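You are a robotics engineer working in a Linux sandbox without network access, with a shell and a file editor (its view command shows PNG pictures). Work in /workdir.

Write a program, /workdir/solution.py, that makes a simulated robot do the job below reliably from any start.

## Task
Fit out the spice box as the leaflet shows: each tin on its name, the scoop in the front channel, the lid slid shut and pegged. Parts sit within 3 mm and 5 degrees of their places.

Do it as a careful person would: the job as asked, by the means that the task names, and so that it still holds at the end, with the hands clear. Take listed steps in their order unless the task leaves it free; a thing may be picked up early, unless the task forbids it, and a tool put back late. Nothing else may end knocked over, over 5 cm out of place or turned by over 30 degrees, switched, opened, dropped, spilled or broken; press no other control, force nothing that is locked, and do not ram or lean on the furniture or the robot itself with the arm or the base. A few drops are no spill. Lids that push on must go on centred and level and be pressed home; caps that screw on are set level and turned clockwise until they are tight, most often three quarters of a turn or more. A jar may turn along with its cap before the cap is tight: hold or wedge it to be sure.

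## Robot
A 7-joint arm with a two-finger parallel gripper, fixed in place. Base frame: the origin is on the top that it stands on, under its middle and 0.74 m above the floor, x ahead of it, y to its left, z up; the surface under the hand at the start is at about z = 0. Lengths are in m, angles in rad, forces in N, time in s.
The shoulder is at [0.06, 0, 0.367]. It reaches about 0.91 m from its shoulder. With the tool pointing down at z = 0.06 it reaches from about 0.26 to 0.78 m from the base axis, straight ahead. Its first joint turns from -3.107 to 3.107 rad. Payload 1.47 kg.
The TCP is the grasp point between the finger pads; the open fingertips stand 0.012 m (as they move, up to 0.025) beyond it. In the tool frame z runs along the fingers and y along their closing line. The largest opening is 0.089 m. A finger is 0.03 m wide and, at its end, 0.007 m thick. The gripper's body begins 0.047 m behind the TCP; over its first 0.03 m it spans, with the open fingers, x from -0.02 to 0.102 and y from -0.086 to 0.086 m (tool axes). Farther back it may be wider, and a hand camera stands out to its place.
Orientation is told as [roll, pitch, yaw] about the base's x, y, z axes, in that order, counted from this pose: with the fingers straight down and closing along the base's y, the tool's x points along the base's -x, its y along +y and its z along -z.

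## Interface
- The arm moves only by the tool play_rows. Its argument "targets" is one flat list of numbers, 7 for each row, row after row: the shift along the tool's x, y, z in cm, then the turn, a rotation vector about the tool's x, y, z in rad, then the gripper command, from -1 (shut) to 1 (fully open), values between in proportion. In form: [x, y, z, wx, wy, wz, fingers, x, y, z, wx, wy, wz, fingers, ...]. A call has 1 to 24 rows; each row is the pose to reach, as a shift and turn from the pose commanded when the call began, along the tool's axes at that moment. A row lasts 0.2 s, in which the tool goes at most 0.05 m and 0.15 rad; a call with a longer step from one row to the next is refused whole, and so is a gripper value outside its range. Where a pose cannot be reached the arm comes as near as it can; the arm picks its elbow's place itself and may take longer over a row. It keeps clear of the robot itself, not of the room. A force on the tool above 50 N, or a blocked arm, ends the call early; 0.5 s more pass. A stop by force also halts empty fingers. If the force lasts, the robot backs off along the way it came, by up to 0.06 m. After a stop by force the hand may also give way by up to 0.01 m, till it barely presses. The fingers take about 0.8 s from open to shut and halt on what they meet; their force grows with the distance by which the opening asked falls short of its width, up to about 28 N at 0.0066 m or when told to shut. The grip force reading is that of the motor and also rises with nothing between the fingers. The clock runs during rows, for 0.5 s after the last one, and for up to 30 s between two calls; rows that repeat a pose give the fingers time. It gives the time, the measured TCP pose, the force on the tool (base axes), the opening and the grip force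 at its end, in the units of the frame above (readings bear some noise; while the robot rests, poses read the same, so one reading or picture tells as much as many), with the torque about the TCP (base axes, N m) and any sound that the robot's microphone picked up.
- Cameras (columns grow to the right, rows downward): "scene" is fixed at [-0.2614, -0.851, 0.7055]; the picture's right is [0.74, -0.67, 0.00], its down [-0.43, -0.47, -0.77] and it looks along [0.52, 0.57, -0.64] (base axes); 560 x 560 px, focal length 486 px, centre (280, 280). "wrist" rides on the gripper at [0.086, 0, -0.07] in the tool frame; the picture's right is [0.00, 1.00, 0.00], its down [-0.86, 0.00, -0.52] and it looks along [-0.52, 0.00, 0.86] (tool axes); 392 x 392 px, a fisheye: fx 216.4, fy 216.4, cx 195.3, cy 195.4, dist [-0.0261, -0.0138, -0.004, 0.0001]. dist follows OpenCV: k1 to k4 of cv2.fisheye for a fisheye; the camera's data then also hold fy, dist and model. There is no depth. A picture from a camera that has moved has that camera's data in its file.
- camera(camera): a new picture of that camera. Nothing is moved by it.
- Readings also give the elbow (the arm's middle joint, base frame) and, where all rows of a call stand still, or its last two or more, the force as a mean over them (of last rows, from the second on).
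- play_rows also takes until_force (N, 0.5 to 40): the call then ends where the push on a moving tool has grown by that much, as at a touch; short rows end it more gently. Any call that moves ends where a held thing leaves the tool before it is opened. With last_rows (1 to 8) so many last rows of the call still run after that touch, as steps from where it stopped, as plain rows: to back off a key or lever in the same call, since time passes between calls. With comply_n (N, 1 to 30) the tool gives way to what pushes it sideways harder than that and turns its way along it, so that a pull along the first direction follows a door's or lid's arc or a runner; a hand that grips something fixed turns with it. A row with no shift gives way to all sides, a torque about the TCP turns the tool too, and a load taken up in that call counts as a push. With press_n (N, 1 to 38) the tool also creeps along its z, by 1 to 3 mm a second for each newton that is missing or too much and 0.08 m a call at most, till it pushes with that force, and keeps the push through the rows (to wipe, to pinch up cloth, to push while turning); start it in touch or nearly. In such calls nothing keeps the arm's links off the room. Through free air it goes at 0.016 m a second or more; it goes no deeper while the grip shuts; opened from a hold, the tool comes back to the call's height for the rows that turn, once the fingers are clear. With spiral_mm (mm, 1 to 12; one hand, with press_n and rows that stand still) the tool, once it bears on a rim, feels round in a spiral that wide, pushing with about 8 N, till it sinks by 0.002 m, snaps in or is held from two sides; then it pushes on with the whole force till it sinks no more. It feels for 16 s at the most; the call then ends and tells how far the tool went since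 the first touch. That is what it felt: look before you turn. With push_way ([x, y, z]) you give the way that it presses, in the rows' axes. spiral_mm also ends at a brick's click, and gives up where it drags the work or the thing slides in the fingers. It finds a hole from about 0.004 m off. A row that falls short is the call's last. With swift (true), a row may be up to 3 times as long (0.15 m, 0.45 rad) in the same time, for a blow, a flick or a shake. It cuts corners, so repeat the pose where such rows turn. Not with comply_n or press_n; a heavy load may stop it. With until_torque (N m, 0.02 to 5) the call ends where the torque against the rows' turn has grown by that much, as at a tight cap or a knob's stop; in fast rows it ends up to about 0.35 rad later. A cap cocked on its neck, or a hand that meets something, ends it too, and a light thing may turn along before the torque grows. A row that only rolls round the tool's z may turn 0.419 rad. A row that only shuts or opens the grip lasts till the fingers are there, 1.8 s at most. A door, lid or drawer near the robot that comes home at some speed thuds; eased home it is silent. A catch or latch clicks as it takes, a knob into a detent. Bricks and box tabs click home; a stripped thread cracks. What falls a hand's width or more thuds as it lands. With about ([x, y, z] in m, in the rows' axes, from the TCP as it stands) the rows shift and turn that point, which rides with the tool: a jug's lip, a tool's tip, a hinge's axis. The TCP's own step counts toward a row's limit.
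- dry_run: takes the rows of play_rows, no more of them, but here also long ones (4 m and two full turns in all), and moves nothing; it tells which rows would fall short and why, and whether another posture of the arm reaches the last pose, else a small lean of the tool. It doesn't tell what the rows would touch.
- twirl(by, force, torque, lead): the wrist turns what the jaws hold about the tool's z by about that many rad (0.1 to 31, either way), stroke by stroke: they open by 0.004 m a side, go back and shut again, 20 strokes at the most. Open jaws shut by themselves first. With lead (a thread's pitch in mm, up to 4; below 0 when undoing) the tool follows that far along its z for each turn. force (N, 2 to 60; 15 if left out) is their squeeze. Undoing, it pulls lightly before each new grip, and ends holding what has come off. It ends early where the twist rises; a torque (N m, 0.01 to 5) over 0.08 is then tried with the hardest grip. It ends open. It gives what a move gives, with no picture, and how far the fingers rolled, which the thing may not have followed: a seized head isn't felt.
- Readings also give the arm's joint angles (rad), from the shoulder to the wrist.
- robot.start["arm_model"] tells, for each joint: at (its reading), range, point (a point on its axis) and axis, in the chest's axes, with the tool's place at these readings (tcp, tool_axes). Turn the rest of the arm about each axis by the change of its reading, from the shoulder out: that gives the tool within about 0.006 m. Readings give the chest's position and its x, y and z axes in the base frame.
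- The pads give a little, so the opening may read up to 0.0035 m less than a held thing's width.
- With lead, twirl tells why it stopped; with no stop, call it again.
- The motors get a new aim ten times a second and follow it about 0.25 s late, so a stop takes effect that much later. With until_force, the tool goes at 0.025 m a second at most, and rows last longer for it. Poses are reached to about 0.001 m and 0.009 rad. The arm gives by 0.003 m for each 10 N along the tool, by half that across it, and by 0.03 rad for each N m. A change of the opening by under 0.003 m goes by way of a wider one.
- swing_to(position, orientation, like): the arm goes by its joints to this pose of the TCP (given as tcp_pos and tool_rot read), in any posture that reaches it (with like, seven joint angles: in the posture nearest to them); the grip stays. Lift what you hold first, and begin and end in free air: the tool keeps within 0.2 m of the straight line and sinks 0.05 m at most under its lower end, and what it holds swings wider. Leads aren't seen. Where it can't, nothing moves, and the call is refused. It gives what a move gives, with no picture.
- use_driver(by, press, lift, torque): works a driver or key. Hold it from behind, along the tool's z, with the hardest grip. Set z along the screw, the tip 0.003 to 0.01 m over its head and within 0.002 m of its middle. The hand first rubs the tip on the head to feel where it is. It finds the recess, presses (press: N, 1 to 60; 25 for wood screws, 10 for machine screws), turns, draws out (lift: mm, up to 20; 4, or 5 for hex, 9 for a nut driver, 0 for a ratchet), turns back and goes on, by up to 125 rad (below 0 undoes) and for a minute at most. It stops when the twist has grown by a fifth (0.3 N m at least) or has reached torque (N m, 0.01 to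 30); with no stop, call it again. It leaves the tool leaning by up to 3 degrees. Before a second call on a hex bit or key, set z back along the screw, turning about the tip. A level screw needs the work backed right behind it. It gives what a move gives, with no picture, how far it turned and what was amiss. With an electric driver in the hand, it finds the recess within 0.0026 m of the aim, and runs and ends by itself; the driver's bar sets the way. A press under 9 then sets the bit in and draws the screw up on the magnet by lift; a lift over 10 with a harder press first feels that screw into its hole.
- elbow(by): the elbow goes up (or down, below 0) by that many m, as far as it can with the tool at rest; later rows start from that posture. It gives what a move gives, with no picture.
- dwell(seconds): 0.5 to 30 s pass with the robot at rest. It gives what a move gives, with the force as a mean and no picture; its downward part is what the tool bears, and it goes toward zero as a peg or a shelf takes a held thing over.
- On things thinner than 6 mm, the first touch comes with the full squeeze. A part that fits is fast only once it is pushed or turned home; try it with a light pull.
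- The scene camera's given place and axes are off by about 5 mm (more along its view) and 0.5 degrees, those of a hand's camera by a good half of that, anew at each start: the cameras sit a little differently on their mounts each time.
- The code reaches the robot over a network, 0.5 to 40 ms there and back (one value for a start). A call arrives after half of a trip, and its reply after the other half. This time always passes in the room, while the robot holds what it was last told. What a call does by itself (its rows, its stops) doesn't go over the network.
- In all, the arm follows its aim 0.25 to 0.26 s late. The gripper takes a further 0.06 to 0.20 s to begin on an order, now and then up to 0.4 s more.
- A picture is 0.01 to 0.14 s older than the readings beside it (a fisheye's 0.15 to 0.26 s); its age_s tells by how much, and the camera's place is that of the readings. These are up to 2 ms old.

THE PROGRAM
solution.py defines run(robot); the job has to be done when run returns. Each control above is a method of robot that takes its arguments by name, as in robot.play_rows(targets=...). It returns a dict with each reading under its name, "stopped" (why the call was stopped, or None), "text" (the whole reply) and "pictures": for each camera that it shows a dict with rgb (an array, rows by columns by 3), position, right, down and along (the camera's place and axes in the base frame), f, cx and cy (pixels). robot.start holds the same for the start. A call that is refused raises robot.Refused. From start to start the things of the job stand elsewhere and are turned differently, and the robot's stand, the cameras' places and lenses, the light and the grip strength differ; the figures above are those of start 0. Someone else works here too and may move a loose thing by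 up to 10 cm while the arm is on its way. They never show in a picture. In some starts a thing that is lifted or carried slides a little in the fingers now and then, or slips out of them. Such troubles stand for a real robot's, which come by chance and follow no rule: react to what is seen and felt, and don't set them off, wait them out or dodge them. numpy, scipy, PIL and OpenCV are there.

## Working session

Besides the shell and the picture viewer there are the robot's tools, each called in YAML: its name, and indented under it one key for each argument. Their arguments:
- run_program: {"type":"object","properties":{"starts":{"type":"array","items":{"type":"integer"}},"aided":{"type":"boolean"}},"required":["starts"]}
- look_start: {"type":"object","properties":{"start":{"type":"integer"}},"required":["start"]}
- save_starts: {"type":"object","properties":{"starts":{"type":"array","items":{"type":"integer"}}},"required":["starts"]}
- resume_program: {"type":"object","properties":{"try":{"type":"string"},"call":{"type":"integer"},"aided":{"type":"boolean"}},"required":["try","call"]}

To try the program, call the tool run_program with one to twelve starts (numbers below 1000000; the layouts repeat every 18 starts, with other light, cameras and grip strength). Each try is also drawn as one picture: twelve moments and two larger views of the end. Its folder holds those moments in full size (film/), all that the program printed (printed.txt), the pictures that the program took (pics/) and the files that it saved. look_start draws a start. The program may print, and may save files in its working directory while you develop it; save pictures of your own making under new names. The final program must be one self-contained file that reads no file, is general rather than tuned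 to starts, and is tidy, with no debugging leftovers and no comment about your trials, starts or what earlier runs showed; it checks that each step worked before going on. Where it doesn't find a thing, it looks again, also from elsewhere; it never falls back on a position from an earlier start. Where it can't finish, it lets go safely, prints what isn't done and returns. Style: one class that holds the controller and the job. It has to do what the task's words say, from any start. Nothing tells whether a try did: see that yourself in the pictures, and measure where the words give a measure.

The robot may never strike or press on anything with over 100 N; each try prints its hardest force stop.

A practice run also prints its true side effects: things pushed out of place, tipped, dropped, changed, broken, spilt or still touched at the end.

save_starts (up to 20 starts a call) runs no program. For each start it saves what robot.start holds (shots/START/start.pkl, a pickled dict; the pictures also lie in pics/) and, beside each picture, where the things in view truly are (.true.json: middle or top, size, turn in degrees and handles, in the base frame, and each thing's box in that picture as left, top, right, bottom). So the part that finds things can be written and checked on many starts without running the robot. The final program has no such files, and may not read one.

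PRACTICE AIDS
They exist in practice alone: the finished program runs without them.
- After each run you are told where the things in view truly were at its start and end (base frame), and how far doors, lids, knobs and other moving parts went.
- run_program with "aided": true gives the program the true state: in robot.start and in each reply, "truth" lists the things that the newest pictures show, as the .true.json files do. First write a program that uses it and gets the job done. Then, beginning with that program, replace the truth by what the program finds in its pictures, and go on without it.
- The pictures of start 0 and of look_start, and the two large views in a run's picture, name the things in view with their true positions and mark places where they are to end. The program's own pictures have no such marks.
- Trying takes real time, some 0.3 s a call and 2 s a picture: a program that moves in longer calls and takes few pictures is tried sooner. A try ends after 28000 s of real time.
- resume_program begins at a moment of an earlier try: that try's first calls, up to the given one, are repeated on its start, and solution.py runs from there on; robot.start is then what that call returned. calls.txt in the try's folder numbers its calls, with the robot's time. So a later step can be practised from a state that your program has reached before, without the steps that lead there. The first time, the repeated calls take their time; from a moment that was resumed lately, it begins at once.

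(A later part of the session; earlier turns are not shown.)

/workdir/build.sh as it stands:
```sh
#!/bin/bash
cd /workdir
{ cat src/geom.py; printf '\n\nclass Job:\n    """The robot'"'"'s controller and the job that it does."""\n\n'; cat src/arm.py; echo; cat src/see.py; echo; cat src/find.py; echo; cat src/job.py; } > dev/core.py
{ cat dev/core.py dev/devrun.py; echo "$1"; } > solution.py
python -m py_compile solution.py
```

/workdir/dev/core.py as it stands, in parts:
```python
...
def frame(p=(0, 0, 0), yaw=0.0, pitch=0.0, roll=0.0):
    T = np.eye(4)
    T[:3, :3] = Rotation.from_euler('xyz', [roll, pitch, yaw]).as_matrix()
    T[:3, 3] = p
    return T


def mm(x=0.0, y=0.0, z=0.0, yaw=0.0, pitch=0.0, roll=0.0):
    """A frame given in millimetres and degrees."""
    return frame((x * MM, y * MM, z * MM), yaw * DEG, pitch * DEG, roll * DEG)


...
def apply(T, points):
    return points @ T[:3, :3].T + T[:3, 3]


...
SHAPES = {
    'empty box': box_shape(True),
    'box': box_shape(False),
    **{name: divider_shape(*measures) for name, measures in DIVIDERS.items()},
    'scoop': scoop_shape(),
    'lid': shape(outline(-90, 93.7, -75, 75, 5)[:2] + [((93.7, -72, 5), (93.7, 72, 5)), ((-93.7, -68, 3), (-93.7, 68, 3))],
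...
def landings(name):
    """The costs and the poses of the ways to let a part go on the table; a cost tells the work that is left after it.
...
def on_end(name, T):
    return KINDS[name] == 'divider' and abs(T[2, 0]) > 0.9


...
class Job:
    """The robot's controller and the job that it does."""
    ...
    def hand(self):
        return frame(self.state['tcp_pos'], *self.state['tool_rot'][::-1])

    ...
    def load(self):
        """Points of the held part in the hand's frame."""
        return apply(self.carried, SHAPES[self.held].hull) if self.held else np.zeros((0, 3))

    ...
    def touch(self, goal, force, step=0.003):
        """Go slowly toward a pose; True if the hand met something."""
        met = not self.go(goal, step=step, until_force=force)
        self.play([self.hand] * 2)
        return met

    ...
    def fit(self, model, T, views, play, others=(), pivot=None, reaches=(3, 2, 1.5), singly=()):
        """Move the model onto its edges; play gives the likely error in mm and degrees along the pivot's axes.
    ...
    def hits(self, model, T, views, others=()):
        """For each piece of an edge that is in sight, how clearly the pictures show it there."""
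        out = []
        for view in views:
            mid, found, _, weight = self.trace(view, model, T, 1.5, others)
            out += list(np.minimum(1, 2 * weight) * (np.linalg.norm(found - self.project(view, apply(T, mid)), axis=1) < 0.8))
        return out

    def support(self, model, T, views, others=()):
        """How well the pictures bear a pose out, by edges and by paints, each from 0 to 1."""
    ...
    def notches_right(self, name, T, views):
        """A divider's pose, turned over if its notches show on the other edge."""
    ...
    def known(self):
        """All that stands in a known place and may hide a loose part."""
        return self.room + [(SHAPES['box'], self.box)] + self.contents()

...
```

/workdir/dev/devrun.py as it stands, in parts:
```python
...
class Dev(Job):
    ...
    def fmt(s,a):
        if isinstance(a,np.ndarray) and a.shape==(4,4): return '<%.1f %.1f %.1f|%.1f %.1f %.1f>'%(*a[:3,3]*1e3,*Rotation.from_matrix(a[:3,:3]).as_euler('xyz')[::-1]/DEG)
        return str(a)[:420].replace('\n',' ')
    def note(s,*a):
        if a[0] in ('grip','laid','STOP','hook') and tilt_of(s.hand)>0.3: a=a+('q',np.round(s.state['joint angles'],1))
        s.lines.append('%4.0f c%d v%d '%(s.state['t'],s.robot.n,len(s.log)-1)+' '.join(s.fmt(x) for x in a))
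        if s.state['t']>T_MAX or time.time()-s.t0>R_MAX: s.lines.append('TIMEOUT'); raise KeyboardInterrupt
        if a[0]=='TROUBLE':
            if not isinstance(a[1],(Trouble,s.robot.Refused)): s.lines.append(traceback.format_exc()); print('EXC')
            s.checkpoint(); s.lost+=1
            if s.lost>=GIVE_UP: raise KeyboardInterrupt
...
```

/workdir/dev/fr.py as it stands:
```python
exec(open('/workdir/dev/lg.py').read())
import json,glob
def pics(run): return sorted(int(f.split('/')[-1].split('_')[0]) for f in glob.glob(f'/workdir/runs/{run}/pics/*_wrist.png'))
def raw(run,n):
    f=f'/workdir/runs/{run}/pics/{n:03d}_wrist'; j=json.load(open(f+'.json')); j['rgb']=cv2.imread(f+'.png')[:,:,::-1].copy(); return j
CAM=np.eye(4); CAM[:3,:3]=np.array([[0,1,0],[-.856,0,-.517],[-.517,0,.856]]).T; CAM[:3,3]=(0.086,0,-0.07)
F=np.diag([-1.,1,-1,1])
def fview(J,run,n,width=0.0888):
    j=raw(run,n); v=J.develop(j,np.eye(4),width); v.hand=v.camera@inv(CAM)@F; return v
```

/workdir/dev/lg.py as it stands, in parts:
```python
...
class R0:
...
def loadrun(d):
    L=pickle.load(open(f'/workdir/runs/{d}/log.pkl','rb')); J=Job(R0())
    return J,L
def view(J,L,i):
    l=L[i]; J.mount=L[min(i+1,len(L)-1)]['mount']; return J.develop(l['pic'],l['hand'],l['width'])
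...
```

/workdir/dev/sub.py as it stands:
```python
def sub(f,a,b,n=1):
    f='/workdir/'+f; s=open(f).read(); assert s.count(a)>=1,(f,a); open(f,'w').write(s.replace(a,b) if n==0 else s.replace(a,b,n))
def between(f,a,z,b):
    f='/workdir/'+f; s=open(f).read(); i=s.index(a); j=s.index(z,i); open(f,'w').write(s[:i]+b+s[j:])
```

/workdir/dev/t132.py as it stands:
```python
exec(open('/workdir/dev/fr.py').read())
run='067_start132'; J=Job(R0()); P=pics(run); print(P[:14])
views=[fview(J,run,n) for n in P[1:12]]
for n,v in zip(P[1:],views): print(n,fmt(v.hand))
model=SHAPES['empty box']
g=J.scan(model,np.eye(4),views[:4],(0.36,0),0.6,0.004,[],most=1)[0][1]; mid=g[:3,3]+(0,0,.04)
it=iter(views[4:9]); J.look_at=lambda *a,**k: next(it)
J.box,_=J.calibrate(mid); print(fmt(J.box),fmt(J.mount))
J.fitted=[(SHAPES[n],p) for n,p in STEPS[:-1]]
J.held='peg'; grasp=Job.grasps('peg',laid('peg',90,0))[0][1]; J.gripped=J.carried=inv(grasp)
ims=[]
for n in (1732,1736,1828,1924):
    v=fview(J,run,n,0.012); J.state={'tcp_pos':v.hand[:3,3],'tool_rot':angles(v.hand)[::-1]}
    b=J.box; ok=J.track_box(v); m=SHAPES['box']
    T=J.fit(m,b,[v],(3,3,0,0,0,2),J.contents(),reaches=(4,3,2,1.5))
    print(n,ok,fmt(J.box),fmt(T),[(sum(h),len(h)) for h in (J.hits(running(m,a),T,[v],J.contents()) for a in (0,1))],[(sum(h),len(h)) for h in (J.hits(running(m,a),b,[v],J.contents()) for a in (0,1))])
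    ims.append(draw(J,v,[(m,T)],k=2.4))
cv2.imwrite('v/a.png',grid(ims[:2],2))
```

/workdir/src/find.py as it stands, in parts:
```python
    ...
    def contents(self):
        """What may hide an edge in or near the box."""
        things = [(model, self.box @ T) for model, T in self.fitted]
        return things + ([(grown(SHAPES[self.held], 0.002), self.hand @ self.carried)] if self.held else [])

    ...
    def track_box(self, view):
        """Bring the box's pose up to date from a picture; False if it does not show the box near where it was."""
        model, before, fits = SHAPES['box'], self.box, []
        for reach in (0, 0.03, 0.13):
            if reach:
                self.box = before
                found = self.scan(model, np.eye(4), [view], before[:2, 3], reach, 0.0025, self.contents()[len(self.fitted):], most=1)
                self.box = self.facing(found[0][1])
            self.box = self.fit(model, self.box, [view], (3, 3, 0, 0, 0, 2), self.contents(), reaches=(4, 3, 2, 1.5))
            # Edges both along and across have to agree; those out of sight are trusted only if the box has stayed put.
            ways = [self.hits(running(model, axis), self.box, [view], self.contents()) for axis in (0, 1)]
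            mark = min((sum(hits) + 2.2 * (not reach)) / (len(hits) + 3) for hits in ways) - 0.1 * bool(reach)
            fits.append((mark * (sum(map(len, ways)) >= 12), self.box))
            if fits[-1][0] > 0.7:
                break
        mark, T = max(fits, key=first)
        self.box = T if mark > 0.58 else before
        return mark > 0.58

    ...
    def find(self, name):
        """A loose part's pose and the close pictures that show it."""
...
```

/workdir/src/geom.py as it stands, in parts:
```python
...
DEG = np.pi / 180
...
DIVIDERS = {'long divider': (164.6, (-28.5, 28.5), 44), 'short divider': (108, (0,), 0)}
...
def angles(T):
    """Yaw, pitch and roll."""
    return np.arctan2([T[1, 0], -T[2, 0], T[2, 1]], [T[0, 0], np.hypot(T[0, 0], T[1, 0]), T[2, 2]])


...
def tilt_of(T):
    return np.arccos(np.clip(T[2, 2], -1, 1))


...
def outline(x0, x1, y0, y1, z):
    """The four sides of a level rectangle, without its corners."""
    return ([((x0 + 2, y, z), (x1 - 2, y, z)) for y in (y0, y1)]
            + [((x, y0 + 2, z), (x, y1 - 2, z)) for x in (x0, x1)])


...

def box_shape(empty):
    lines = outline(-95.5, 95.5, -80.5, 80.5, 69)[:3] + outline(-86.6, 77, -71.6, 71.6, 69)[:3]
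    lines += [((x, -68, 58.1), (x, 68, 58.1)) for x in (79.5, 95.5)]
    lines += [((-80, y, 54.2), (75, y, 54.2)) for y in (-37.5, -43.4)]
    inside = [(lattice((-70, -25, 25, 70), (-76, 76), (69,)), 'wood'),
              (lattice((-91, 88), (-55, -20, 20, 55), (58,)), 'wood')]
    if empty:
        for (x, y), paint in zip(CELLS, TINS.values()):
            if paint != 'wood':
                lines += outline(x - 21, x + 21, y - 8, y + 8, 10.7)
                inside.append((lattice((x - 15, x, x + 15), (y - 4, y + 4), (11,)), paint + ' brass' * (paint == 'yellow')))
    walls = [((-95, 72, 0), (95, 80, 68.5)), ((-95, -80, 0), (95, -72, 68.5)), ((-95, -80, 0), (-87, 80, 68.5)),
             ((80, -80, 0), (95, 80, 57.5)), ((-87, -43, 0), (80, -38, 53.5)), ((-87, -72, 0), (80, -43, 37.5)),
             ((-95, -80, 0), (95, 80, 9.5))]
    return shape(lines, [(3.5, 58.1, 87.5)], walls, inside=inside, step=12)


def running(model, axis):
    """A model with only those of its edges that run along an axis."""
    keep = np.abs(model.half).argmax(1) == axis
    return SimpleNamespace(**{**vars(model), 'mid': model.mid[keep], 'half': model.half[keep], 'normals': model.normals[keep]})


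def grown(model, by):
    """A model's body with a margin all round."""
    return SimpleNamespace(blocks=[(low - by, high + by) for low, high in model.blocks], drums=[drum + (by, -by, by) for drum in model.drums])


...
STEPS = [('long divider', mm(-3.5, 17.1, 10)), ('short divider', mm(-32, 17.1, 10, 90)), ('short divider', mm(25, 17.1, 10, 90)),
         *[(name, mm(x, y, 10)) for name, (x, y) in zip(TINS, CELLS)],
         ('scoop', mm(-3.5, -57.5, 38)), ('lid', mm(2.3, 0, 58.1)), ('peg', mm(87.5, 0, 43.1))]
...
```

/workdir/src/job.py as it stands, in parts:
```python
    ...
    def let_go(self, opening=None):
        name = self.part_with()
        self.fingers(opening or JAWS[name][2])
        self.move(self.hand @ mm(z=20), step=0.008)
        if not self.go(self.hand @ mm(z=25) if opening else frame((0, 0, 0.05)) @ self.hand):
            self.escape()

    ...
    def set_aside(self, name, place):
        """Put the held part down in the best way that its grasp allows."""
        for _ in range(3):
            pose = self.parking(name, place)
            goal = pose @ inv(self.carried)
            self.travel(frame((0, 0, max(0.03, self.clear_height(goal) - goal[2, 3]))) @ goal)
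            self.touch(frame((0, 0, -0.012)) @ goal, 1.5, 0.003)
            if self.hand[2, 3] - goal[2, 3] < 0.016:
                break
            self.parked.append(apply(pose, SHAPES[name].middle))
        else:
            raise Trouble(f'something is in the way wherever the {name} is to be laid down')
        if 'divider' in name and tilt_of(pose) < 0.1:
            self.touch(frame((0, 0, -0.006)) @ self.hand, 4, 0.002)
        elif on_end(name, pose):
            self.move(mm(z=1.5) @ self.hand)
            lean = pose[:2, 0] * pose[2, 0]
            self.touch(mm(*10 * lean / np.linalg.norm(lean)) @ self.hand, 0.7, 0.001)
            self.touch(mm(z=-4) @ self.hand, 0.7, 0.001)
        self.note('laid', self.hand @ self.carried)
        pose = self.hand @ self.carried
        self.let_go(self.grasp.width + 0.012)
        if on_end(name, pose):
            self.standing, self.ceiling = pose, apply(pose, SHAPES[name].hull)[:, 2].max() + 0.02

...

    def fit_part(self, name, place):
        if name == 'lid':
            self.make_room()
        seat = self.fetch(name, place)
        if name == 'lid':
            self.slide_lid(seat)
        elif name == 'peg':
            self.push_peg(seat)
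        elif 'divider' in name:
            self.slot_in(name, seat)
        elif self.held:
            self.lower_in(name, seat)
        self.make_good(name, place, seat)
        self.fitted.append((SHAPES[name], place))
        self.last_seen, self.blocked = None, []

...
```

View /workdir/v/a.png

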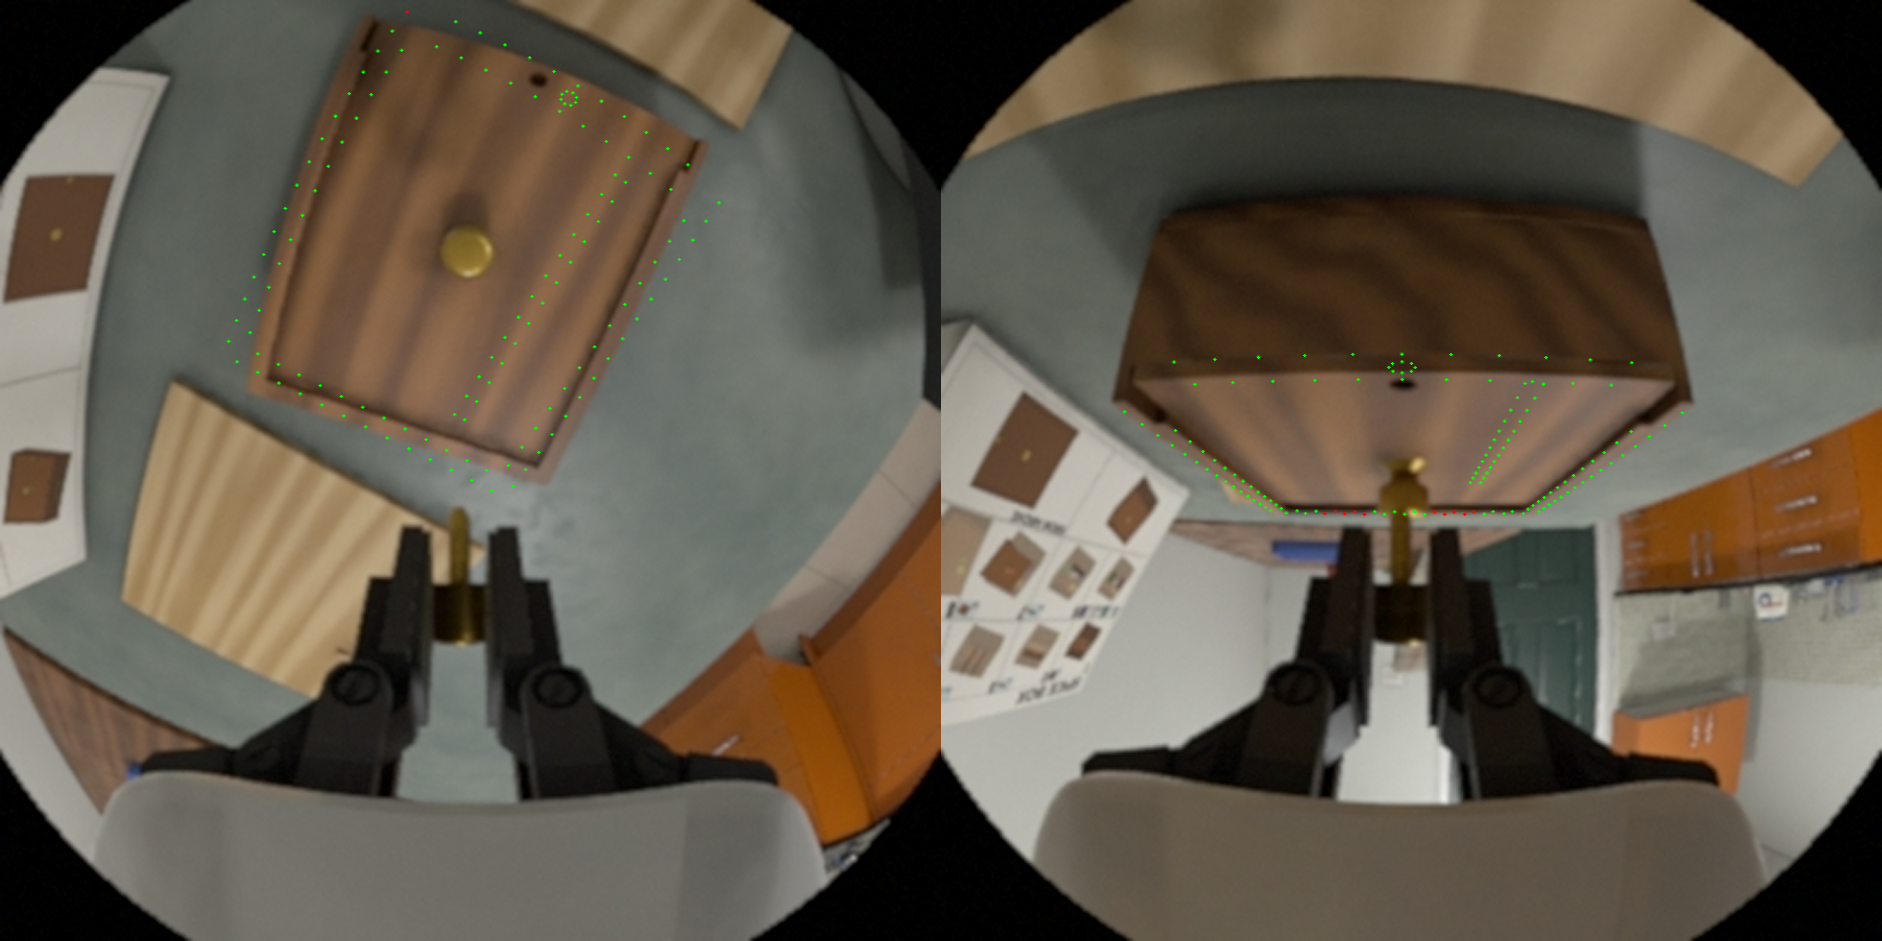

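```bash
cd /workdir; sed -n 208,275p src/geom.py; cat dev/devrun.py | head -70
```

```text
def tin_shape(paint):
    paints = paint + ' brass' * (paint == 'yellow')
    return shape(circles=[(23.3, 29.6, 0), (23.3, 0.4, 0), (6.6, 45.7, 0)], drums=[(23.4, 0.6, 29.5), (6.9, 34, 45.6)], period=0,
                 inside=[(np.r_[ring(17, 24, 10), ring(17, 7, 5)], paints), (ring(3, 43, 4), 'brass yellow')],
                 outside=[(np.r_[ring(33, 20, 12), ring(18, -9, 6), ring(18, 39, 6)], paint)])


def scoop_shape():
    """The scoop is shiny: a face that is seen aslant mirrors what the scoop lies on."""
    faces = [((0, 0, up), outline(-54.5, 19, -5.4, 5.4, 6 + 5.5 * up)[:3] + outline(20, 54.5, -10.3, 10.3, 6 + 6 * up)[:2]
              + [((20, 6.5 * side, 6 + 6 * up), (20, 10 * side, 6 + 6 * up)) for side in (-1, 1)]
              + [((55, -7, 0.8), (55, 7, 0.8))]) for up in (-1, 1)]
    faces += [((0, 0, 1), outline(23.4, 48, -7.9, 7.9, 12)[:3])]
    faces += [((0, side, 0), [((x0, y * side, z), (x1, y * side, z)) for x0, x1, y in ((-52, 17, 5.5), (22, 53, 10.4)) for z in (0.4, 11.6)]
               + [((x, y * side, 2), (x, y * side, 10)) for x, y in ((-54.5, 5.5), (54.5, 10.4))]) for side in (-1, 1)]
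    return shape(faces=faces, step=6,
                 blocks=[((-54, -5.1, 1), (20, 5.1, 11)), ((20.5, -10, 0.4), (54.5, 10, 1.4)),
                         ((20.5, -10, 0.4), (54.2, -9, 11.6)), ((20.5, 9, 0.4), (54.2, 10, 11.6))],
                 inside=[(lattice(range(-48, 20, 12), (0,), (7,)), 'black table white'),
                         (np.r_[lattice((26, 37, 49), (-6, 0, 6), (7,)), lattice(range(-48, 20, 12), (0,), (7,))], 'black')],
                 outside=[(np.r_[lattice(range(-48, 10, 14), (-14, 14), (7,)), lattice((28, 46), (-20, 20), (7,))], 'black'),
                          (lattice((-64, 64), (0,), (7,)), 'black')])


SHAPES = {
    'empty box': box_shape(True),
    'box': box_shape(False),
    **{name: divider_shape(*measures) for name, measures in DIVIDERS.items()},
    'scoop': scoop_shape(),
    'lid': shape(outline(-90, 93.7, -75, 75, 5)[:2] + [((93.7, -72, 5), (93.7, 72, 5)), ((-93.7, -68, 3), (-93.7, 68, 3))],
                 [(10.1, 26.7, 0), (3.5, 5, 85.2)], [((-90, -74.5, 0), (93.3, 74.5, 4.6))], [(10.4, 14, 26.6)], step=12, period=180,
                 inside=[(lattice((-82, -40, 40, 76), (-64, -30, 30, 64), (5,)), 'wood'), (ring(5, 26, 5), 'brass yellow')],
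                 outside=[(np.r_[lattice((-60, 0, 60), (-83, 83), (5,)), lattice((-102, 102), (-50, 0, 50), (5,))], 'wood')]),
    'peg': shape(circles=[(6.35, 35.2, 0), (6.3, 18.8, 0), (2, 1, 0)], drums=[(6.9, 19.2, 34.8), (3, 2, 18)], period=0,
                 inside=[(np.r_[ring(3, 33, 4), ring(3, 24, 4)], 'brass yellow board'),
                         (np.r_[ring(3, 33, 4), ring(3, 24, 4), ring(1, 15, 2), ring(1, 8, 2)], 'brass yellow')],
                 outside=[(ring(17, 30, 8), 'brass yellow')]),
    'block': shape(outline(-15, 15, -15, 15, 19), [(3.5, 19, 0)], [((-15, -15, 0), (15, 15, 18.6))], step=6, period=90,
                   inside=[(ring(10, 19, 8), 'board')], outside=[(ring(1, 19, 3), 'board table')]),
    'leaflet': shape([((-200, -96, 1), (200, -96, 1))], step=25,
                     blocks=[((-214, -96 + 0.725 * z, z), (214, 100, z + 27)) for z in range(0, 265, 27)],
                     inside=[([(x, -96 + 0.725 * z, z) for x in (-200, 200) for z in (10, 60, 110, 160)], 'white'),
                             (lattice(range(-180, 181, 40), (-89,), (10,)), 'white'),
                             (lattice(range(-180, 181, 40), (-110,), (1,)), 'table board')],
                     outside=[([(x, -96 + 0.725 * z, z) for x in (-222, 222) for z in (10, 60)], 'white')]),
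    **{name: tin_shape(paint) for name, paint in TINS.items()}}

CLIPS = {name: shape(blocks=[((x - 6.5, -9, 0), (x + 6.5, 9, 13)) for x in (-at, at)]) for name, at in zip(DIVIDERS, (60, 35))}
WALL = shape(blocks=[((-20, -2000, 0), (500, 2000, 800))])
GROOVE = shape(blocks=[((-86.6, y, 58), (95, y, 64.5)) for y in (-71.6, 71.6)])
SOLID_BOX = slab(95.5, 80.5, 69)
TABLE = (slab(1000, 1000, -1), np.eye(4))
ROBOT = (shape(blocks=[np.array(PLATE) / MM]), np.eye(4))

# Per kind of part: the opening to come down with, the width held and the opening that lets go.
JAWS = {'long divider': (0.022, 0.0048, 0.012), 'short divider': (0.022, 0.0048, 0.012),
        'scoop': (0.026, 0.012, 0.0152), 'lid': (0.040, 0.021, 0.036), 'peg': (0.026, 0.014, 0.024),
        **dict.fromkeys(TINS, (0.030, 0.014, 0.019))}
# Where on the pads a part may be held: the cost, and the mm off their middle and in from their ends.
FIRM_PADS = [(0, 0, 11), (0.3, 0, 7), (0.6, 0, 4), (0.9, 0, 2.6), (0.6, 8, 7), (0.6, -8, 7), (1.2, 12, 3), (1.2, -12, 3)]
SLIGHT_PADS = [(1.8, 0, 1.4)] + [(cost, side * aside, depth) for side in (-1, 1) for cost, aside, depth in
                                 ((0.5, 10, 9), (0.9, 12, 9), (1, 12, 5), (1.5, 14, 7), (1.8, 14, 4), (1.8, 10, 1.5), (2.4, 13.5, 1.5))]
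# The job's steps: each part and its place in the box's frame.
STEPS = [('long divider', mm(-3.5, 17.1, 10)), ('short divider', mm(-32, 17.1, 10, 90)), ('short divider', mm(25, 17.1, 10, 90)),
         *[(name, mm(x, y, 10)) for name, (x, y) in zip(TINS, CELLS)],
         ('scoop', mm(-3.5, -57.5, 38)), ('lid', mm(2.3, 0, 58.1)), ('peg', mm(87.5, 0, 43.1))]

import pickle, traceback, os, warnings, time
warnings.filterwarnings('ignore',message='Gimbal')
class Proxy:
    def __init__(s,r): s._r=r; s.n=0; s.start=r.start; s.Refused=r.Refused
    def __getattr__(s,k):
        f=getattr(s._r,k)
        def g(**a):
            s.n+=1; r=f(**a)
            if k=='dry_run': s.dry=(len(a['targets'])//7,r['text'])
            return r
        return g
class Dev(Job):
    def __init__(s,robot):
        super().__init__(Proxy(robot)); s.log=[]; s.lines=[]; s.points={}; s.lost=0; s.t0=time.time()
    def fmt(s,a):
        if isinstance(a,np.ndarray) and a.shape==(4,4): return '<%.1f %.1f %.1f|%.1f %.1f %.1f>'%(*a[:3,3]*1e3,*Rotation.from_matrix(a[:3,:3]).as_euler('xyz')[::-1]/DEG)
        return str(a)[:420].replace('\n',' ')
    def note(s,*a):
        if a[0] in ('grip','laid','STOP','hook') and tilt_of(s.hand)>0.3: a=a+('q',np.round(s.state['joint angles'],1))
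        s.lines.append('%4.0f c%d v%d '%(s.state['t'],s.robot.n,len(s.log)-1)+' '.join(s.fmt(x) for x in a))
        if s.state['t']>T_MAX or time.time()-s.t0>R_MAX: s.lines.append('TIMEOUT'); raise KeyboardInterrupt
        if a[0]=='TROUBLE':
            if not isinstance(a[1],(Trouble,s.robot.Refused)): s.lines.append(traceback.format_exc()); print('EXC')
            s.checkpoint(); s.lost+=1
            if s.lost>=GIVE_UP: raise KeyboardInterrupt
    def checkpoint(s):
        s.points[s.robot.n]=dict({k:getattr(s,k) for k in 'opening mount box boards emptied held gripped carried last_seen grasp ceiling standing'.split()},
            leaf=[T for _,T in s.room[:1]],nfit=len(s.fitted),over=[v.src for v in s.overview])
        s.points[s.robot.n].update(clipped=[(n,T) for m,T in s.clips for n in CLIPS if CLIPS[n] is m],emptied=list(s.emptied),parked=list(s.parked),blocked=list(s.blocked))
        s.note('POINT',len(s.fitted))
        if len(s.fitted)>=STOP_AT: raise KeyboardInterrupt
    def restore(s,run,call):
        P=pickle.load(open(f'/workdir/runs/{run}/points.pkl','rb'))[call]
        for k,v in P.items():
            if hasattr(s,k): setattr(s,k,v)
        s.room=[(SHAPES['leaflet'],T) for T in P['leaf']]; s.fitted=[(SHAPES[n],T) for n,T in STEPS[:P['nfit']]]
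        s.clips=[(CLIPS[n],T) for n,T in P.get('clipped',CLIPPED)]
        s.overview=[s.dev(l) for l in P['over']]; s.robot.n=call; s.find_walls(s.overview[:4]); s.find_boards(s.overview[:4])
        s.emptied=[np.r_[p[:2],0] for p in s.emptied]
        if not isinstance(s.boards[0],tuple): s.boards=[(slab(125,130,9),frame(b*(1,1,0),angles(s.box)[0])) for b in s.boards]
    def dev(s,l):
        v=s.develop(l['pic'],l['hand'],l['width']); v.src=l; return v
    def play(s,poses,**o):
        try: return super().play(poses,**o)
        finally:
            st=s.state['stopped']
            if st and 'changed by as much' not in st: s.note('STOP',st,s.hand)
            for k,v in s.state.items():
                if 'sound' in k or 'heard' in k: s.note('SOUND',v)
    def reachable(s,goals,opening):
        s.robot.dry=None; ok=super().reachable(goals,opening)
        if not ok: s.note('UNREACH',goals[-2],s.robot.dry)
        return ok
    def look(s):
        s.state=s.robot.dwell(seconds=0.6); r=s.robot.camera(camera='wrist'); pic=r['pictures']['wrist']
        s.log.append(dict(pic=pic,hand=s.hand,width=s.state['width'],q=s.state['joint angles'],truth=r.get('truth'),held=s.held,carried=s.carried,gripped=s.gripped,box=s.box,mount=s.mount,nfit=len(s.fitted),t=s.state['t']))
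        if s.held and r.get('truth'):
            ts=[t for t in r['truth'] if s.held in t['name'] and (s.held!='lid' or 'peg' not in t['name'])]
            if ts:
                t=min(ts,key=lambda t:np.linalg.norm(np.array(t['centre'])-s.hand[:3,3])); E=s.hand@s.gripped
                c=apply(E,np.array([0,0,t['size'][2]/2]))
                s.note('truth',np.round(s.hand[:3,:3].T@(np.array(t['centre'])-c)*1e3,1),'tilt',t['tilt'],'exp %.0f'%(tilt_of(E)/DEG),'w %.1f'%(s.state['width']*1e3))
        return s.dev(s.log[-1])
T_MAX=3500; R_MAX=5000; CLIPPED=[]; GIVE_UP=5; STOP_AT=99; RESUME=None
def run(robot):
    global RESUME, STOP_AT
    if isinstance(RESUME,dict): *RESUME,STOP_AT=RESUME[min(RESUME,key=lambda t:abs(t-robot.start['t']))]
    J=Dev(robot)
    try:
```

```bash
cd /workdir; exec 2>&1; python - <<'E'
exec(open('/workdir/dev/sub.py').read())
sub('src/geom.py',"blocks=[(low - by, high + by) for low, high in model.blocks]","blocks=[block + [[-by], [by]] for block in model.blocks]")
E
./build.sh "GIVE_UP=3; T_MAX=420"
```

```text
(no output)
```

run_program:
  starts: [127]
  aided: true

```text
start 127: the program ran to its end; ended at 426 s after 303 calls; force stops 0; side effects: none; picture: runs/068_start127/film.png
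truly, at the start (base frame, m): spice box middle [0.296, 0.128, 0.035], turned -90.0 degrees; long divider middle [0.353, -0.13, 0.032], turned -93.0 degrees; short divider middle [0.417, -0.063, 0.032], turned -93.0 degrees; short divider middle [0.409, -0.203, 0.032], turned -93.0 degrees; turmeric tin middle [0.297, 0.386, 0.033], turned -72.0 degrees; chilli tin middle [0.385, 0.308, 0.033], turned -90.0 degrees; cumin tin middle [0.293, 0.468, 0.033], turned -81.0 degrees; kokum tin middle [0.381, 0.377, 0.033], turned -120.0 degrees; salt tin middle [0.3, 0.304, 0.033], turned -63.0 degrees; coriander tin middle [0.378, 0.471, 0.033], turned -108.0 degrees; spice scoop middle [0.212, 0.383, 0.022], turned -88.0 degrees; sliding lid middle [0.217, -0.099, 0.024], turned -93.0 degrees; lid peg middle [0.269, -0.336, 0.018], turned -102.0 degrees; divider board middle [0.288, -0.127, 0.016], turned -93.0 degrees
truly, at the end (base frame, m): spice box middle [0.296, 0.127, 0.035], turned -90.0 degrees; long divider middle [0.312, 0.13, 0.032], turned 90.0 degrees; short divider middle [0.312, 0.102, 0.032], turned 0.0 degrees; short divider middle [0.312, 0.159, 0.032], turned 0.0 degrees; turmeric tin middle [0.341, 0.187, 0.033], turned -90.0 degrees; chilli tin middle [0.342, 0.131, 0.033], turned -91.0 degrees; cumin tin middle [0.302, 0.4, 0.033], turned -78.0 degrees; kokum tin middle [0.381, 0.377, 0.033], turned -120.0 degrees; salt tin middle [0.3, 0.304, 0.033], turned -63.0 degrees; coriander tin middle [0.378, 0.471, 0.033], turned -108.0 degrees; spice scoop middle [0.212, 0.383, 0.022], turned -88.0 degrees; sliding lid middle [0.217, -0.099, 0.024], turned -93.0 degrees; lid peg middle [0.269, -0.336, 0.018], turned -102.0 degrees; tin board middle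 [0.307, 0.387, 0.008], turned -88.0 degrees; spice box leaflet middle [0.582, 0.225, 0.133], turned -92.0 degrees; divider board middle [0.288, -0.127, 0.016], turned -93.0 degrees
fitted 5
```

```bash
cd /workdir; tail -22 dev/devrun.py; cat > dev/t127.py <<'E'
exec(open('/workdir/dev/fr.py').read())
P=pickle.load(open('/workdir/runs/068_start127/points.pkl','rb')); c=min(P); S=P[c]; print(list(P))
J=Job(R0()); J.box=S['box']; J.mount=S['mount']; name='long divider'; model=SHAPES[name]
views=[fview(J,'067_start127',n) for n in (179,182)]
rests=[T for c_,T in zip(*landings(name)) if on_end(name,T)]
walls=[J.box @ mm(yaw=yaw) @ mm(-4 - (80.5 if yaw % 180 else 95.5), y) for yaw in range(0, 360, 90) for y in (-45, -20, 20, 45)]
out=[]
for W in walls:
  for r in rests:
    T=W@r; p=apply(T,model.middle)
    if p[0]>0.25: continue
    T=J.fit(model,T,views,(2,2,1,2,2,2),J.known(),frame(p),(5,3,2,1.5)); out.append((J.support(model,T,views,J.known()),T))
out.sort(key=lambda o:-o[0][0])
for o in out[:4]: print(o[0],fmt(o[1]),np.round(o[1][:3,:3],2).tolist())
T=J.notches_right(name,out[0][1],views); print(fmt(T))
S=dict(S,standing=T,ceiling=apply(T,model.hull)[:,2].max()+.02,last_seen=apply(T,model.middle)*(1,1,0),parked=[apply(T,model.middle)*(1,1,0)])
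pickle.dump({147:S,141:S,144:S,145:S},open('/workdir/runs/067_start127/points.pkl','wb'))
v=fview(J,'067_start127',292,.0048); print(fmt(v.hand))
E
python dev/t127.py; sed -n 140,156p runs/067_start127/calls.txt
```

```text
        if s.held and r.get('truth'):
            ts=[t for t in r['truth'] if s.held in t['name'] and (s.held!='lid' or 'peg' not in t['name'])]
            if ts:
                t=min(ts,key=lambda t:np.linalg.norm(np.array(t['centre'])-s.hand[:3,3])); E=s.hand@s.gripped
                c=apply(E,np.array([0,0,t['size'][2]/2]))
                s.note('truth',np.round(s.hand[:3,:3].T@(np.array(t['centre'])-c)*1e3,1),'tilt',t['tilt'],'exp %.0f'%(tilt_of(E)/DEG),'w %.1f'%(s.state['width']*1e3))
        return s.dev(s.log[-1])
T_MAX=3500; R_MAX=5000; CLIPPED=[]; GIVE_UP=5; STOP_AT=99; RESUME=None
def run(robot):
    global RESUME, STOP_AT
    if isinstance(RESUME,dict): *RESUME,STOP_AT=RESUME[min(RESUME,key=lambda t:abs(t-robot.start['t']))]
    J=Dev(robot)
    try:
        if RESUME:
            J.restore(*RESUME)
            if J.held or J.last_seen is not None or J.hand[2,3]<0.11: J.recover(STEPS[len(J.fitted)][1])
        J.run()
    except KeyboardInterrupt: pass
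    except Exception as e:
        J.lines.append(traceback.format_exc()); print('EXC',repr(e)[:200])
    print('fitted',len(J.fitted))
    open('notes.txt','w').write('\n'.join(J.lines)+'\n'); pickle.dump(J.log,open('log.pkl','wb')); pickle.dump(J.points,open('points.pkl','wb'))
[50, 90, 139, 185, 234, 281]
(np.float32(0.51947665), np.float32(0.18558113)) <211.6 191.3 82.6|1.2 -84.6 88.4> [[0.09, -1.0, -0.01], [0.0, 0.01, -1.0], [1.0, 0.09, 0.0]]
(np.float32(0.51947665), np.float32(0.1855811)) <211.6 191.3 82.6|-178.8 84.6 -88.4> [[-0.09, 1.0, -0.01], [-0.0, -0.01, -1.0], [-1.0, -0.09, 0.0]]
(np.float32(0.4987946), np.float64(0.5788299585449862)) <212.1 147.1 83.1|2.5 -84.7 -91.8> [[0.09, 1.0, -0.01], [0.0, 0.01, 1.0], [1.0, -0.09, -0.0]]
(np.float32(0.49879217), np.float64(0.5788298902891511)) <212.1 147.1 83.1|-177.5 84.7 91.8> [[-0.09, -1.0, -0.01], [-0.0, -0.01, 1.0], [-1.0, 0.09, -0.0]]
140 244.1 s play_rows
141 244.2 s dry_run
142 245.9 s play_rows
143 247.4 s play_rows
144 248.4 s elbow
145 249.1 s play_rows
146 250.2 s dwell
147 250.2 s camera
148 253.4 s play_rows
149 254.5 s dwell
150 254.5 s camera
151 258.3 s play_rows
152 259.4 s dwell
153 259.5 s camera
154 265.4 s dry_run
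155 270.0 s play_rows
156 272.5 s play_rowsTraceback (most recent call last):
  File "/workdir/dev/t127.py", line 15, in <module>
    T=J.notches_right(name,out[0][1],views); print(fmt(T))
  File "<string>", line 919, in notches_right
AttributeError: 'Job' object has no attribute 'note'. Did you mean: 'route'?
```

```bash
cd /workdir; ls runs/067_start127/film; rm -f v/a.png; python - <<'E'
import cv2,glob,numpy as np
fs=sorted(glob.glob('/workdir/runs/067_start127/film/*.png')); print(fs)
ims=[cv2.imread(f) for f in fs[8:11]]
cv2.imwrite('/workdir/v/a.png',np.hstack([cv2.resize(i,(640,640)) for i in ims]))
E
sed -i 's/^J=Job(R0()); J.box=S/J=Job(R0()); J.note=print; J.box=S/; s/for y in (-45, -20, 20, 45)\]/for y in range(-48,49,4)]/; s/T=J.notches_right(name,out\[0\]\[1\],views)/T=out[0][1]/' dev/t127.py; timeout 100 python dev/t127.py; grep -n "def pinches" -A22 src/geom.py; grep -n "def notches_right" -A16 src/see.py
```

```text
00_0s.png
01_17s.png
02_45s.png
03_66s.png
04_96s.png
05_113s.png
06_143s.png
07_190s.png
08_235s.png
09_280s.png
10_351s.png
11_403s.png
['/workdir/runs/067_start127/film/00_0s.png', '/workdir/runs/067_start127/film/01_17s.png', '/workdir/runs/067_start127/film/02_45s.png', '/workdir/runs/067_start127/film/03_66s.png', '/workdir/runs/067_start127/film/04_96s.png', '/workdir/runs/067_start127/film/05_113s.png', '/workdir/runs/067_start127/film/06_143s.png', '/workdir/runs/067_start127/film/07_190s.png', '/workdir/runs/067_start127/film/08_235s.png', '/workdir/runs/067_start127/film/09_280s.png', '/workdir/runs/067_start127/film/10_351s.png', '/workdir/runs/067_start127/film/11_403s.png']
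[50, 90, 139, 185, 234, 281]
(np.float32(0.55850214), np.float64(0.5851698335340187)) <212.5 147.1 82.9|-177.5 84.6 91.3> [[-0.09, -1.0, -0.02], [-0.0, -0.02, 1.0], [-1.0, 0.09, -0.0]]
(np.float32(0.5584996), np.float64(0.5852260763421554)) <212.5 147.1 82.9|2.5 -84.6 -91.3> [[0.09, 1.0, -0.02], [0.0, 0.02, 1.0], [1.0, -0.09, -0.0]]
(np.float32(0.5339777), np.float32(0.19098726)) <211.0 191.1 83.4|0.4 -84.1 91.3> [[0.1, -0.99, 0.03], [0.0, -0.03, -1.0], [0.99, 0.1, -0.0]]
(np.float32(0.5339777), np.float32(0.19098724)) <211.0 191.1 83.4|-179.6 84.1 -91.3> [[-0.1, 0.99, 0.03], [-0.0, 0.03, -1.0], [-0.99, -0.1, -0.0]]
<212.5 147.1 82.9|-177.5 84.6 91.3>
<294.3 -49.8 150.4|46.7 0.2 -0.3>
294:def pinches(name, pose):
295-    """(cost, frame, width, twists) for each place where a part can be held as it lies.
296-
297-    The frame lies midway between the pads, its y along their closing line. By the twists
298-    (degrees) that line may be off about x, for the pads to square the part as they shut.
299-    """
300-    kind = KINDS[name]
301-    if kind == 'divider':
302-        end, notches = DIVIDERS[name][0] / 2, DIVIDERS[name][1]
303-        xs = [side * x for x in ((0, 14) if end > 60 else (16,)) + (end - 26, end - 14) for side in (-1, 1)]
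304-        yaw, pitch, roll = angles(pose)
305-        flat, steep = abs(np.sin(roll)), abs(np.cos(roll))
306-        lower_edge = inv(pose) @ frame(apply(pose, SHAPES[name].middle), yaw, pitch) @ mm(z=2.4 * flat - 22 * steep)
307-        return ([(abs(x) / 100, mm(x, 0, z), 0.0048, (0,)) for x in set(xs) for z in (10, 22, 34)]
308-                + [(0.5 + abs(x) / 40, lower_edge @ mm(x), round(0.044 * flat + 0.0048 * steep, 4), (0,))
309-                   for x in (0, -12, 12, -18, 18, -32, 32, -42, 42) if flat > 0.78 and abs(pitch) < 1 and min(abs(x - n) for n in notches) > 11])
310-    if kind == 'scoop':
311-        return [(abs(x + 11) / 20, mm(x, 0, 6, roll=roll), 0.012, (0, -14, 14, -24, 24))
312-                for x in (-40, -25, -11, 2) for roll in (0, 90)]
313-    rounds = {'tin': [(0, 19, 0.047), (0, 12, 0.047), (0.6, 41, 0.014), (1.2, 44.5, 0.014)], 'lid': [(0, 21, 0.021)], 'peg': [(0, 24, 0.014), (0, 30, 0.014)]}
314-    lengthwise = [(1.5, mm(z=18, roll=90), 0.036, (0,))] * (kind == 'peg')
315-    return [(cost, mm(z=z, yaw=yaw), width, (0,)) for cost, z, width in rounds[kind] for yaw in range(0, 180, 15)] + lengthwise
316-
289:    def notches_right(self, name, T, views):
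290-        """A divider's pose, turned over if its notches show on the other edge."""
291-        _, notches, mouth = DIVIDERS[name]
292-        spots = np.r_[lattice(notches, (-2.4, 2.4), 22 + (mouth - 22) * np.array([0.4, 0.6, 0.8])), lattice(notches, (0,), (mouth,))]
293-        trios = MM * (spots[:, None] + lattice((-7, 0, 7), (0,), (0,)))
294-
295-        def contrast(pose):
296-            gaps = [0]
297-            for view in views:
298-                clear = ~self.hidden(local(pose, self.eye(view)), trios, SHAPES[name].blocks) & self.in_sight(view, apply(pose, trios), self.known())
299-                hue = self.sample(view.hue, self.project(view, apply(pose, trios)))[clear.all(1)]
300-                gaps += list(np.linalg.norm(hue[:, ::2] - hue[:, 1:2], axis=2).min(1))
301-            return np.mean(gaps) * (1.3 if tilt_of(pose) < 0.5 else 1)
302-        self.note('notches', round(contrast(T), 3), round(contrast(T @ mm(z=44, roll=180)), 3))
303-        return max(T, T @ mm(z=44, roll=180), key=contrast)
304-
305-    def lettering(self, name, pose, view):
```

View /workdir/v/a.png

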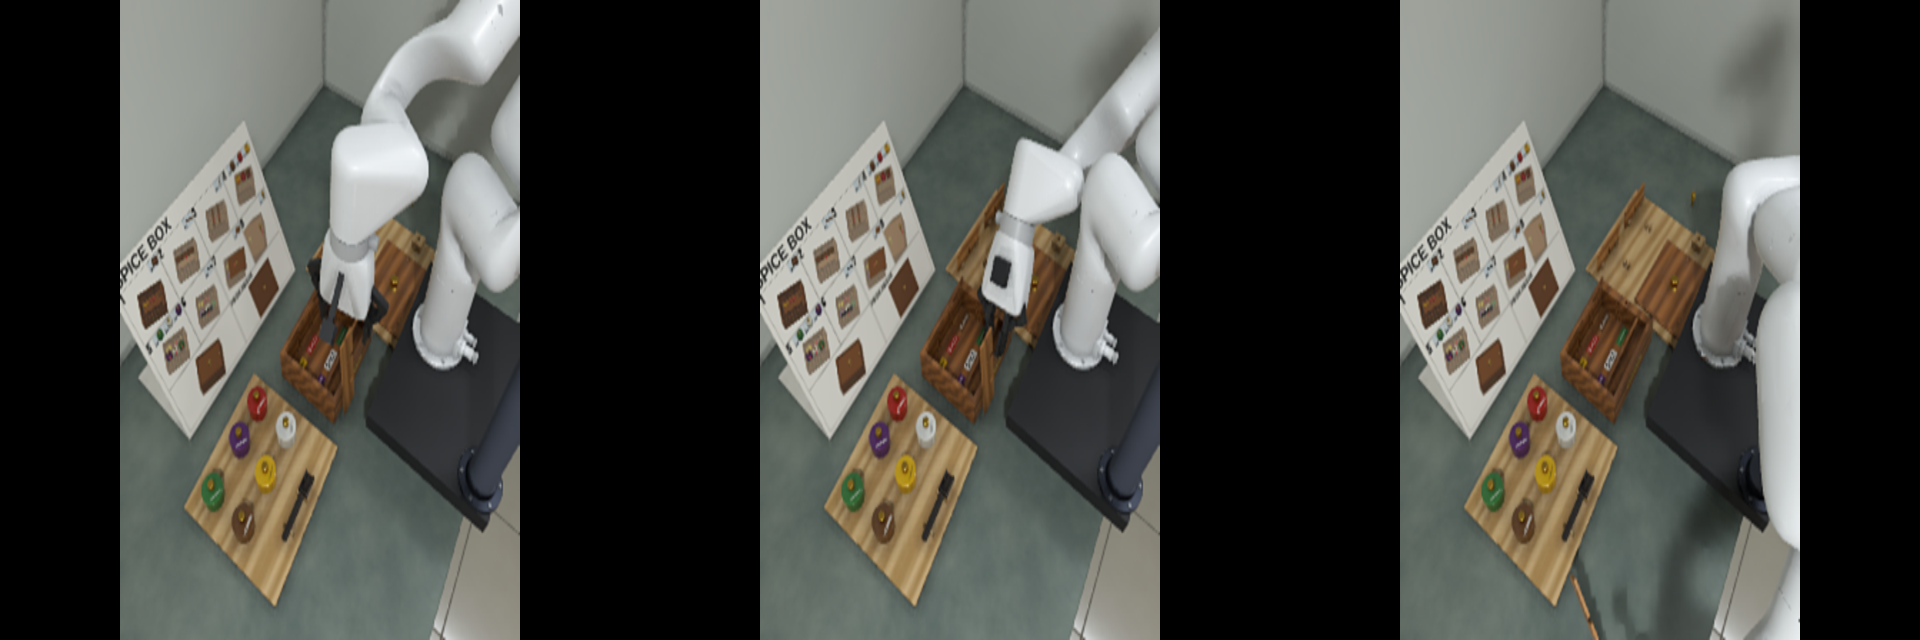

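```bash
cd /workdir; python - <<'E'
exec(open('/workdir/dev/sub.py').read())
sub('src/job.py',"""            self.touch(frame((0, 0, -0.012)) @ goal, 1.5, 0.003)
            if self.hand[2, 3] - goal[2, 3] < 0.016:""","""            self.touch(frame((0, 0, -0.012)) @ goal, 1.5, 0.003)
            self.note('met', self.hand, goal, self.state['ft_force'], self.state['ft_torque'], self.state['stopped'])
            # A divider that has swung in the fingers comes down on one corner; a firmer push levels it.
            if name in DIVIDERS and tilt_of(pose) < 0.1:
                self.touch(frame((0, 0, -0.012)) @ goal, 6, 0.002)
                self.note('met', self.hand, goal, self.state['ft_force'], self.state['ft_torque'], self.state['stopped'])
            if self.hand[2, 3] - goal[2, 3] < 0.016:""")
sub('src/job.py',"""        if 'divider' in name and tilt_of(pose) < 0.1:
            self.touch(frame((0, 0, -0.006)) @ self.hand, 4, 0.002)
        elif on_end(name, pose):""","""        if on_end(name, pose):""")
sub('src/job.py',"""    def fit_part(self, name, place):
        if name == 'lid':""","""    def fit_part(self, name, place):
        if self.held:
            self.parked = []
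            self.set_aside(name, place)
        if name == 'lid':""")
# shut box
sub('src/geom.py',"""def box_shape(empty):
    lines = outline(-95.5, 95.5, -80.5, 80.5, 69)[:3] + outline(-86.6, 77, -71.6, 71.6, 69)[:3]
    lines += [((x, -68, 58.1), (x, 68, 58.1)) for x in (79.5, 95.5)]
""","""def box_shape(empty=False, shut=False):
    lines = outline(-95.5, 95.5, -80.5, 80.5, 69)[:3] + outline(-86.6, 77, -71.6, 71.6, 69)[:3]
    lines += [((x, -68, z), (x, 68, z)) for x, z in ([(96, 63.1)] if shut else [(79.5, 58.1), (95.5, 58.1)])]
""")
sub('src/geom.py',"[(3.5, 58.1, 87.5)], walls","[(3.5, 63.1 if shut else 58.1, 87.5)], walls")
sub('src/geom.py',"""    'empty box': box_shape(True),
    'box': box_shape(False),
""","""    'box': box_shape(),
    'empty box': box_shape(empty=True),
    'shut box': box_shape(shut=True),
""")
sub('src/find.py',"model, before, fits = SHAPES['box'], self.box, []","model, before, fits = SHAPES['shut box' if self.held == 'peg' else 'box'], self.box, []")
sub('dev/devrun.py',"    def reachable(s,goals,opening):","""    def let_go(s,*a):
        r=s.robot.camera(camera='scene') if s.held=='long divider' and a else {}
        for t in r.get('truth') or []:
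            if 'long' in t['name']: s.note('TRUE',t,s.hand@s.carried)
        return super().let_go(*a)
    def reachable(s,goals,opening):""")
E
./build.sh "GIVE_UP=3; T_MAX=480; R_MAX=240; STOP_AT=1; RESUME=('067_start127',141)"
cat > dev/tshut.py <<'E'
exec(open('/workdir/dev/fr.py').read())
import os
for d in sorted(glob.glob('/workdir/runs/06[0-6]_*/log.pkl'))[:14]:
    run=d.split('/')[-2]; J,L=loadrun(run)
    for i,l in enumerate(L):
        if l['held']=='peg' and l['truth']:
            t=[t for t in l['truth'] if t['name']=='spice box']
            if not t: continue
            v=view(J,L,i); J.fitted=[(SHAPES[n],p) for n,p in STEPS[:-1]]; J.held='peg'; J.carried=l['carried']; J.state={'tcp_pos':v.hand[:3,3],'tool_rot':angles(v.hand)[::-1]}
            s=f'{run} {i} tilt {tilt_of(v.hand)/DEG:.0f}'
            for k in ('box','shut box'):
                J.box=l['box']; m=SHAPES[k]; T=J.fit(m,J.box,[v],(3,3,0,0,0,2),J.contents(),reaches=(4,3,2,1.5)); J.box=T
                h=[J.hits(running(m,a),T,[v],J.contents()) for a in (0,1)]
                e=T[:3,:3].T@(T[:3,3]-np.r_[t[0]['centre'][:2],0])*1e3
                s+=f' | {k} e=({e[0]:.1f},{e[1]:.1f}) '+' '.join(f'{sum(x):.0f}/{len(x)}' for x in h)
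            print(s,flush=True)
E
(timeout 100 python dev/t132.py | tail -4; timeout 150 python dev/tshut.py) > tshut.txt 2>&1 &
```

```text
(no output)
```

resume_program:
  try: "067_start127"
  call: 141
  aided: true

```text
start 127: the program ran to its end; ended at 501 s after 156 calls; force stops 0; side effects: sp long is still touched; picture: runs/069_start127/film.png
truly, at the start (base frame, m): spice box middle [0.296, 0.128, 0.035], turned -90.0 degrees; long divider middle [0.353, -0.13, 0.032], turned -93.0 degrees; short divider middle [0.417, -0.063, 0.032], turned -93.0 degrees; short divider middle [0.409, -0.203, 0.032], turned -93.0 degrees; turmeric tin middle [0.297, 0.386, 0.033], turned -72.0 degrees; chilli tin middle [0.385, 0.308, 0.033], turned -90.0 degrees; cumin tin middle [0.293, 0.468, 0.033], turned -81.0 degrees; kokum tin middle [0.381, 0.377, 0.033], turned -120.0 degrees; salt tin middle [0.3, 0.304, 0.033], turned -63.0 degrees; coriander tin middle [0.378, 0.471, 0.033], turned -108.0 degrees; spice scoop middle [0.212, 0.383, 0.022], turned -88.0 degrees; sliding lid middle [0.217, -0.099, 0.024], turned -93.0 degrees; lid peg middle [0.269, -0.336, 0.018], turned -102.0 degrees; divider board middle [0.288, -0.127, 0.016], turned -93.0 degrees
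truly, at the end (base frame, m): spice box middle [0.296, 0.128, 0.035], turned -90.0 degrees; long divider middle [0.214, 0.082, 0.082], turned -179.0 degrees; short divider middle [0.417, -0.063, 0.032], turned -93.0 degrees; short divider middle [0.409, -0.203, 0.032], turned -93.0 degrees; turmeric tin middle [0.297, 0.386, 0.033], turned -72.0 degrees; chilli tin middle [0.385, 0.308, 0.033], turned -90.0 degrees; cumin tin middle [0.293, 0.468, 0.033], turned -81.0 degrees; kokum tin middle [0.381, 0.377, 0.033], turned -120.0 degrees; salt tin middle [0.3, 0.304, 0.033], turned -63.0 degrees; coriander tin middle [0.378, 0.471, 0.033], turned -108.0 degrees; spice scoop middle [0.212, 0.383, 0.022], turned -88.0 degrees; sliding lid middle [0.217, -0.099, 0.024], turned -93.0 degrees; lid peg middle [0.269, -0.336, 0.018], turned -102.0 degrees; divider board middle [0.288, -0.127, 0.016], turned -93.0 degrees; tin board middle [0.307, 0.387, 0.008], turned -88.0 degrees; spice box leaflet middle [0.582, 0.225, 0.133], turned -92.0 degrees
fitted 0
```

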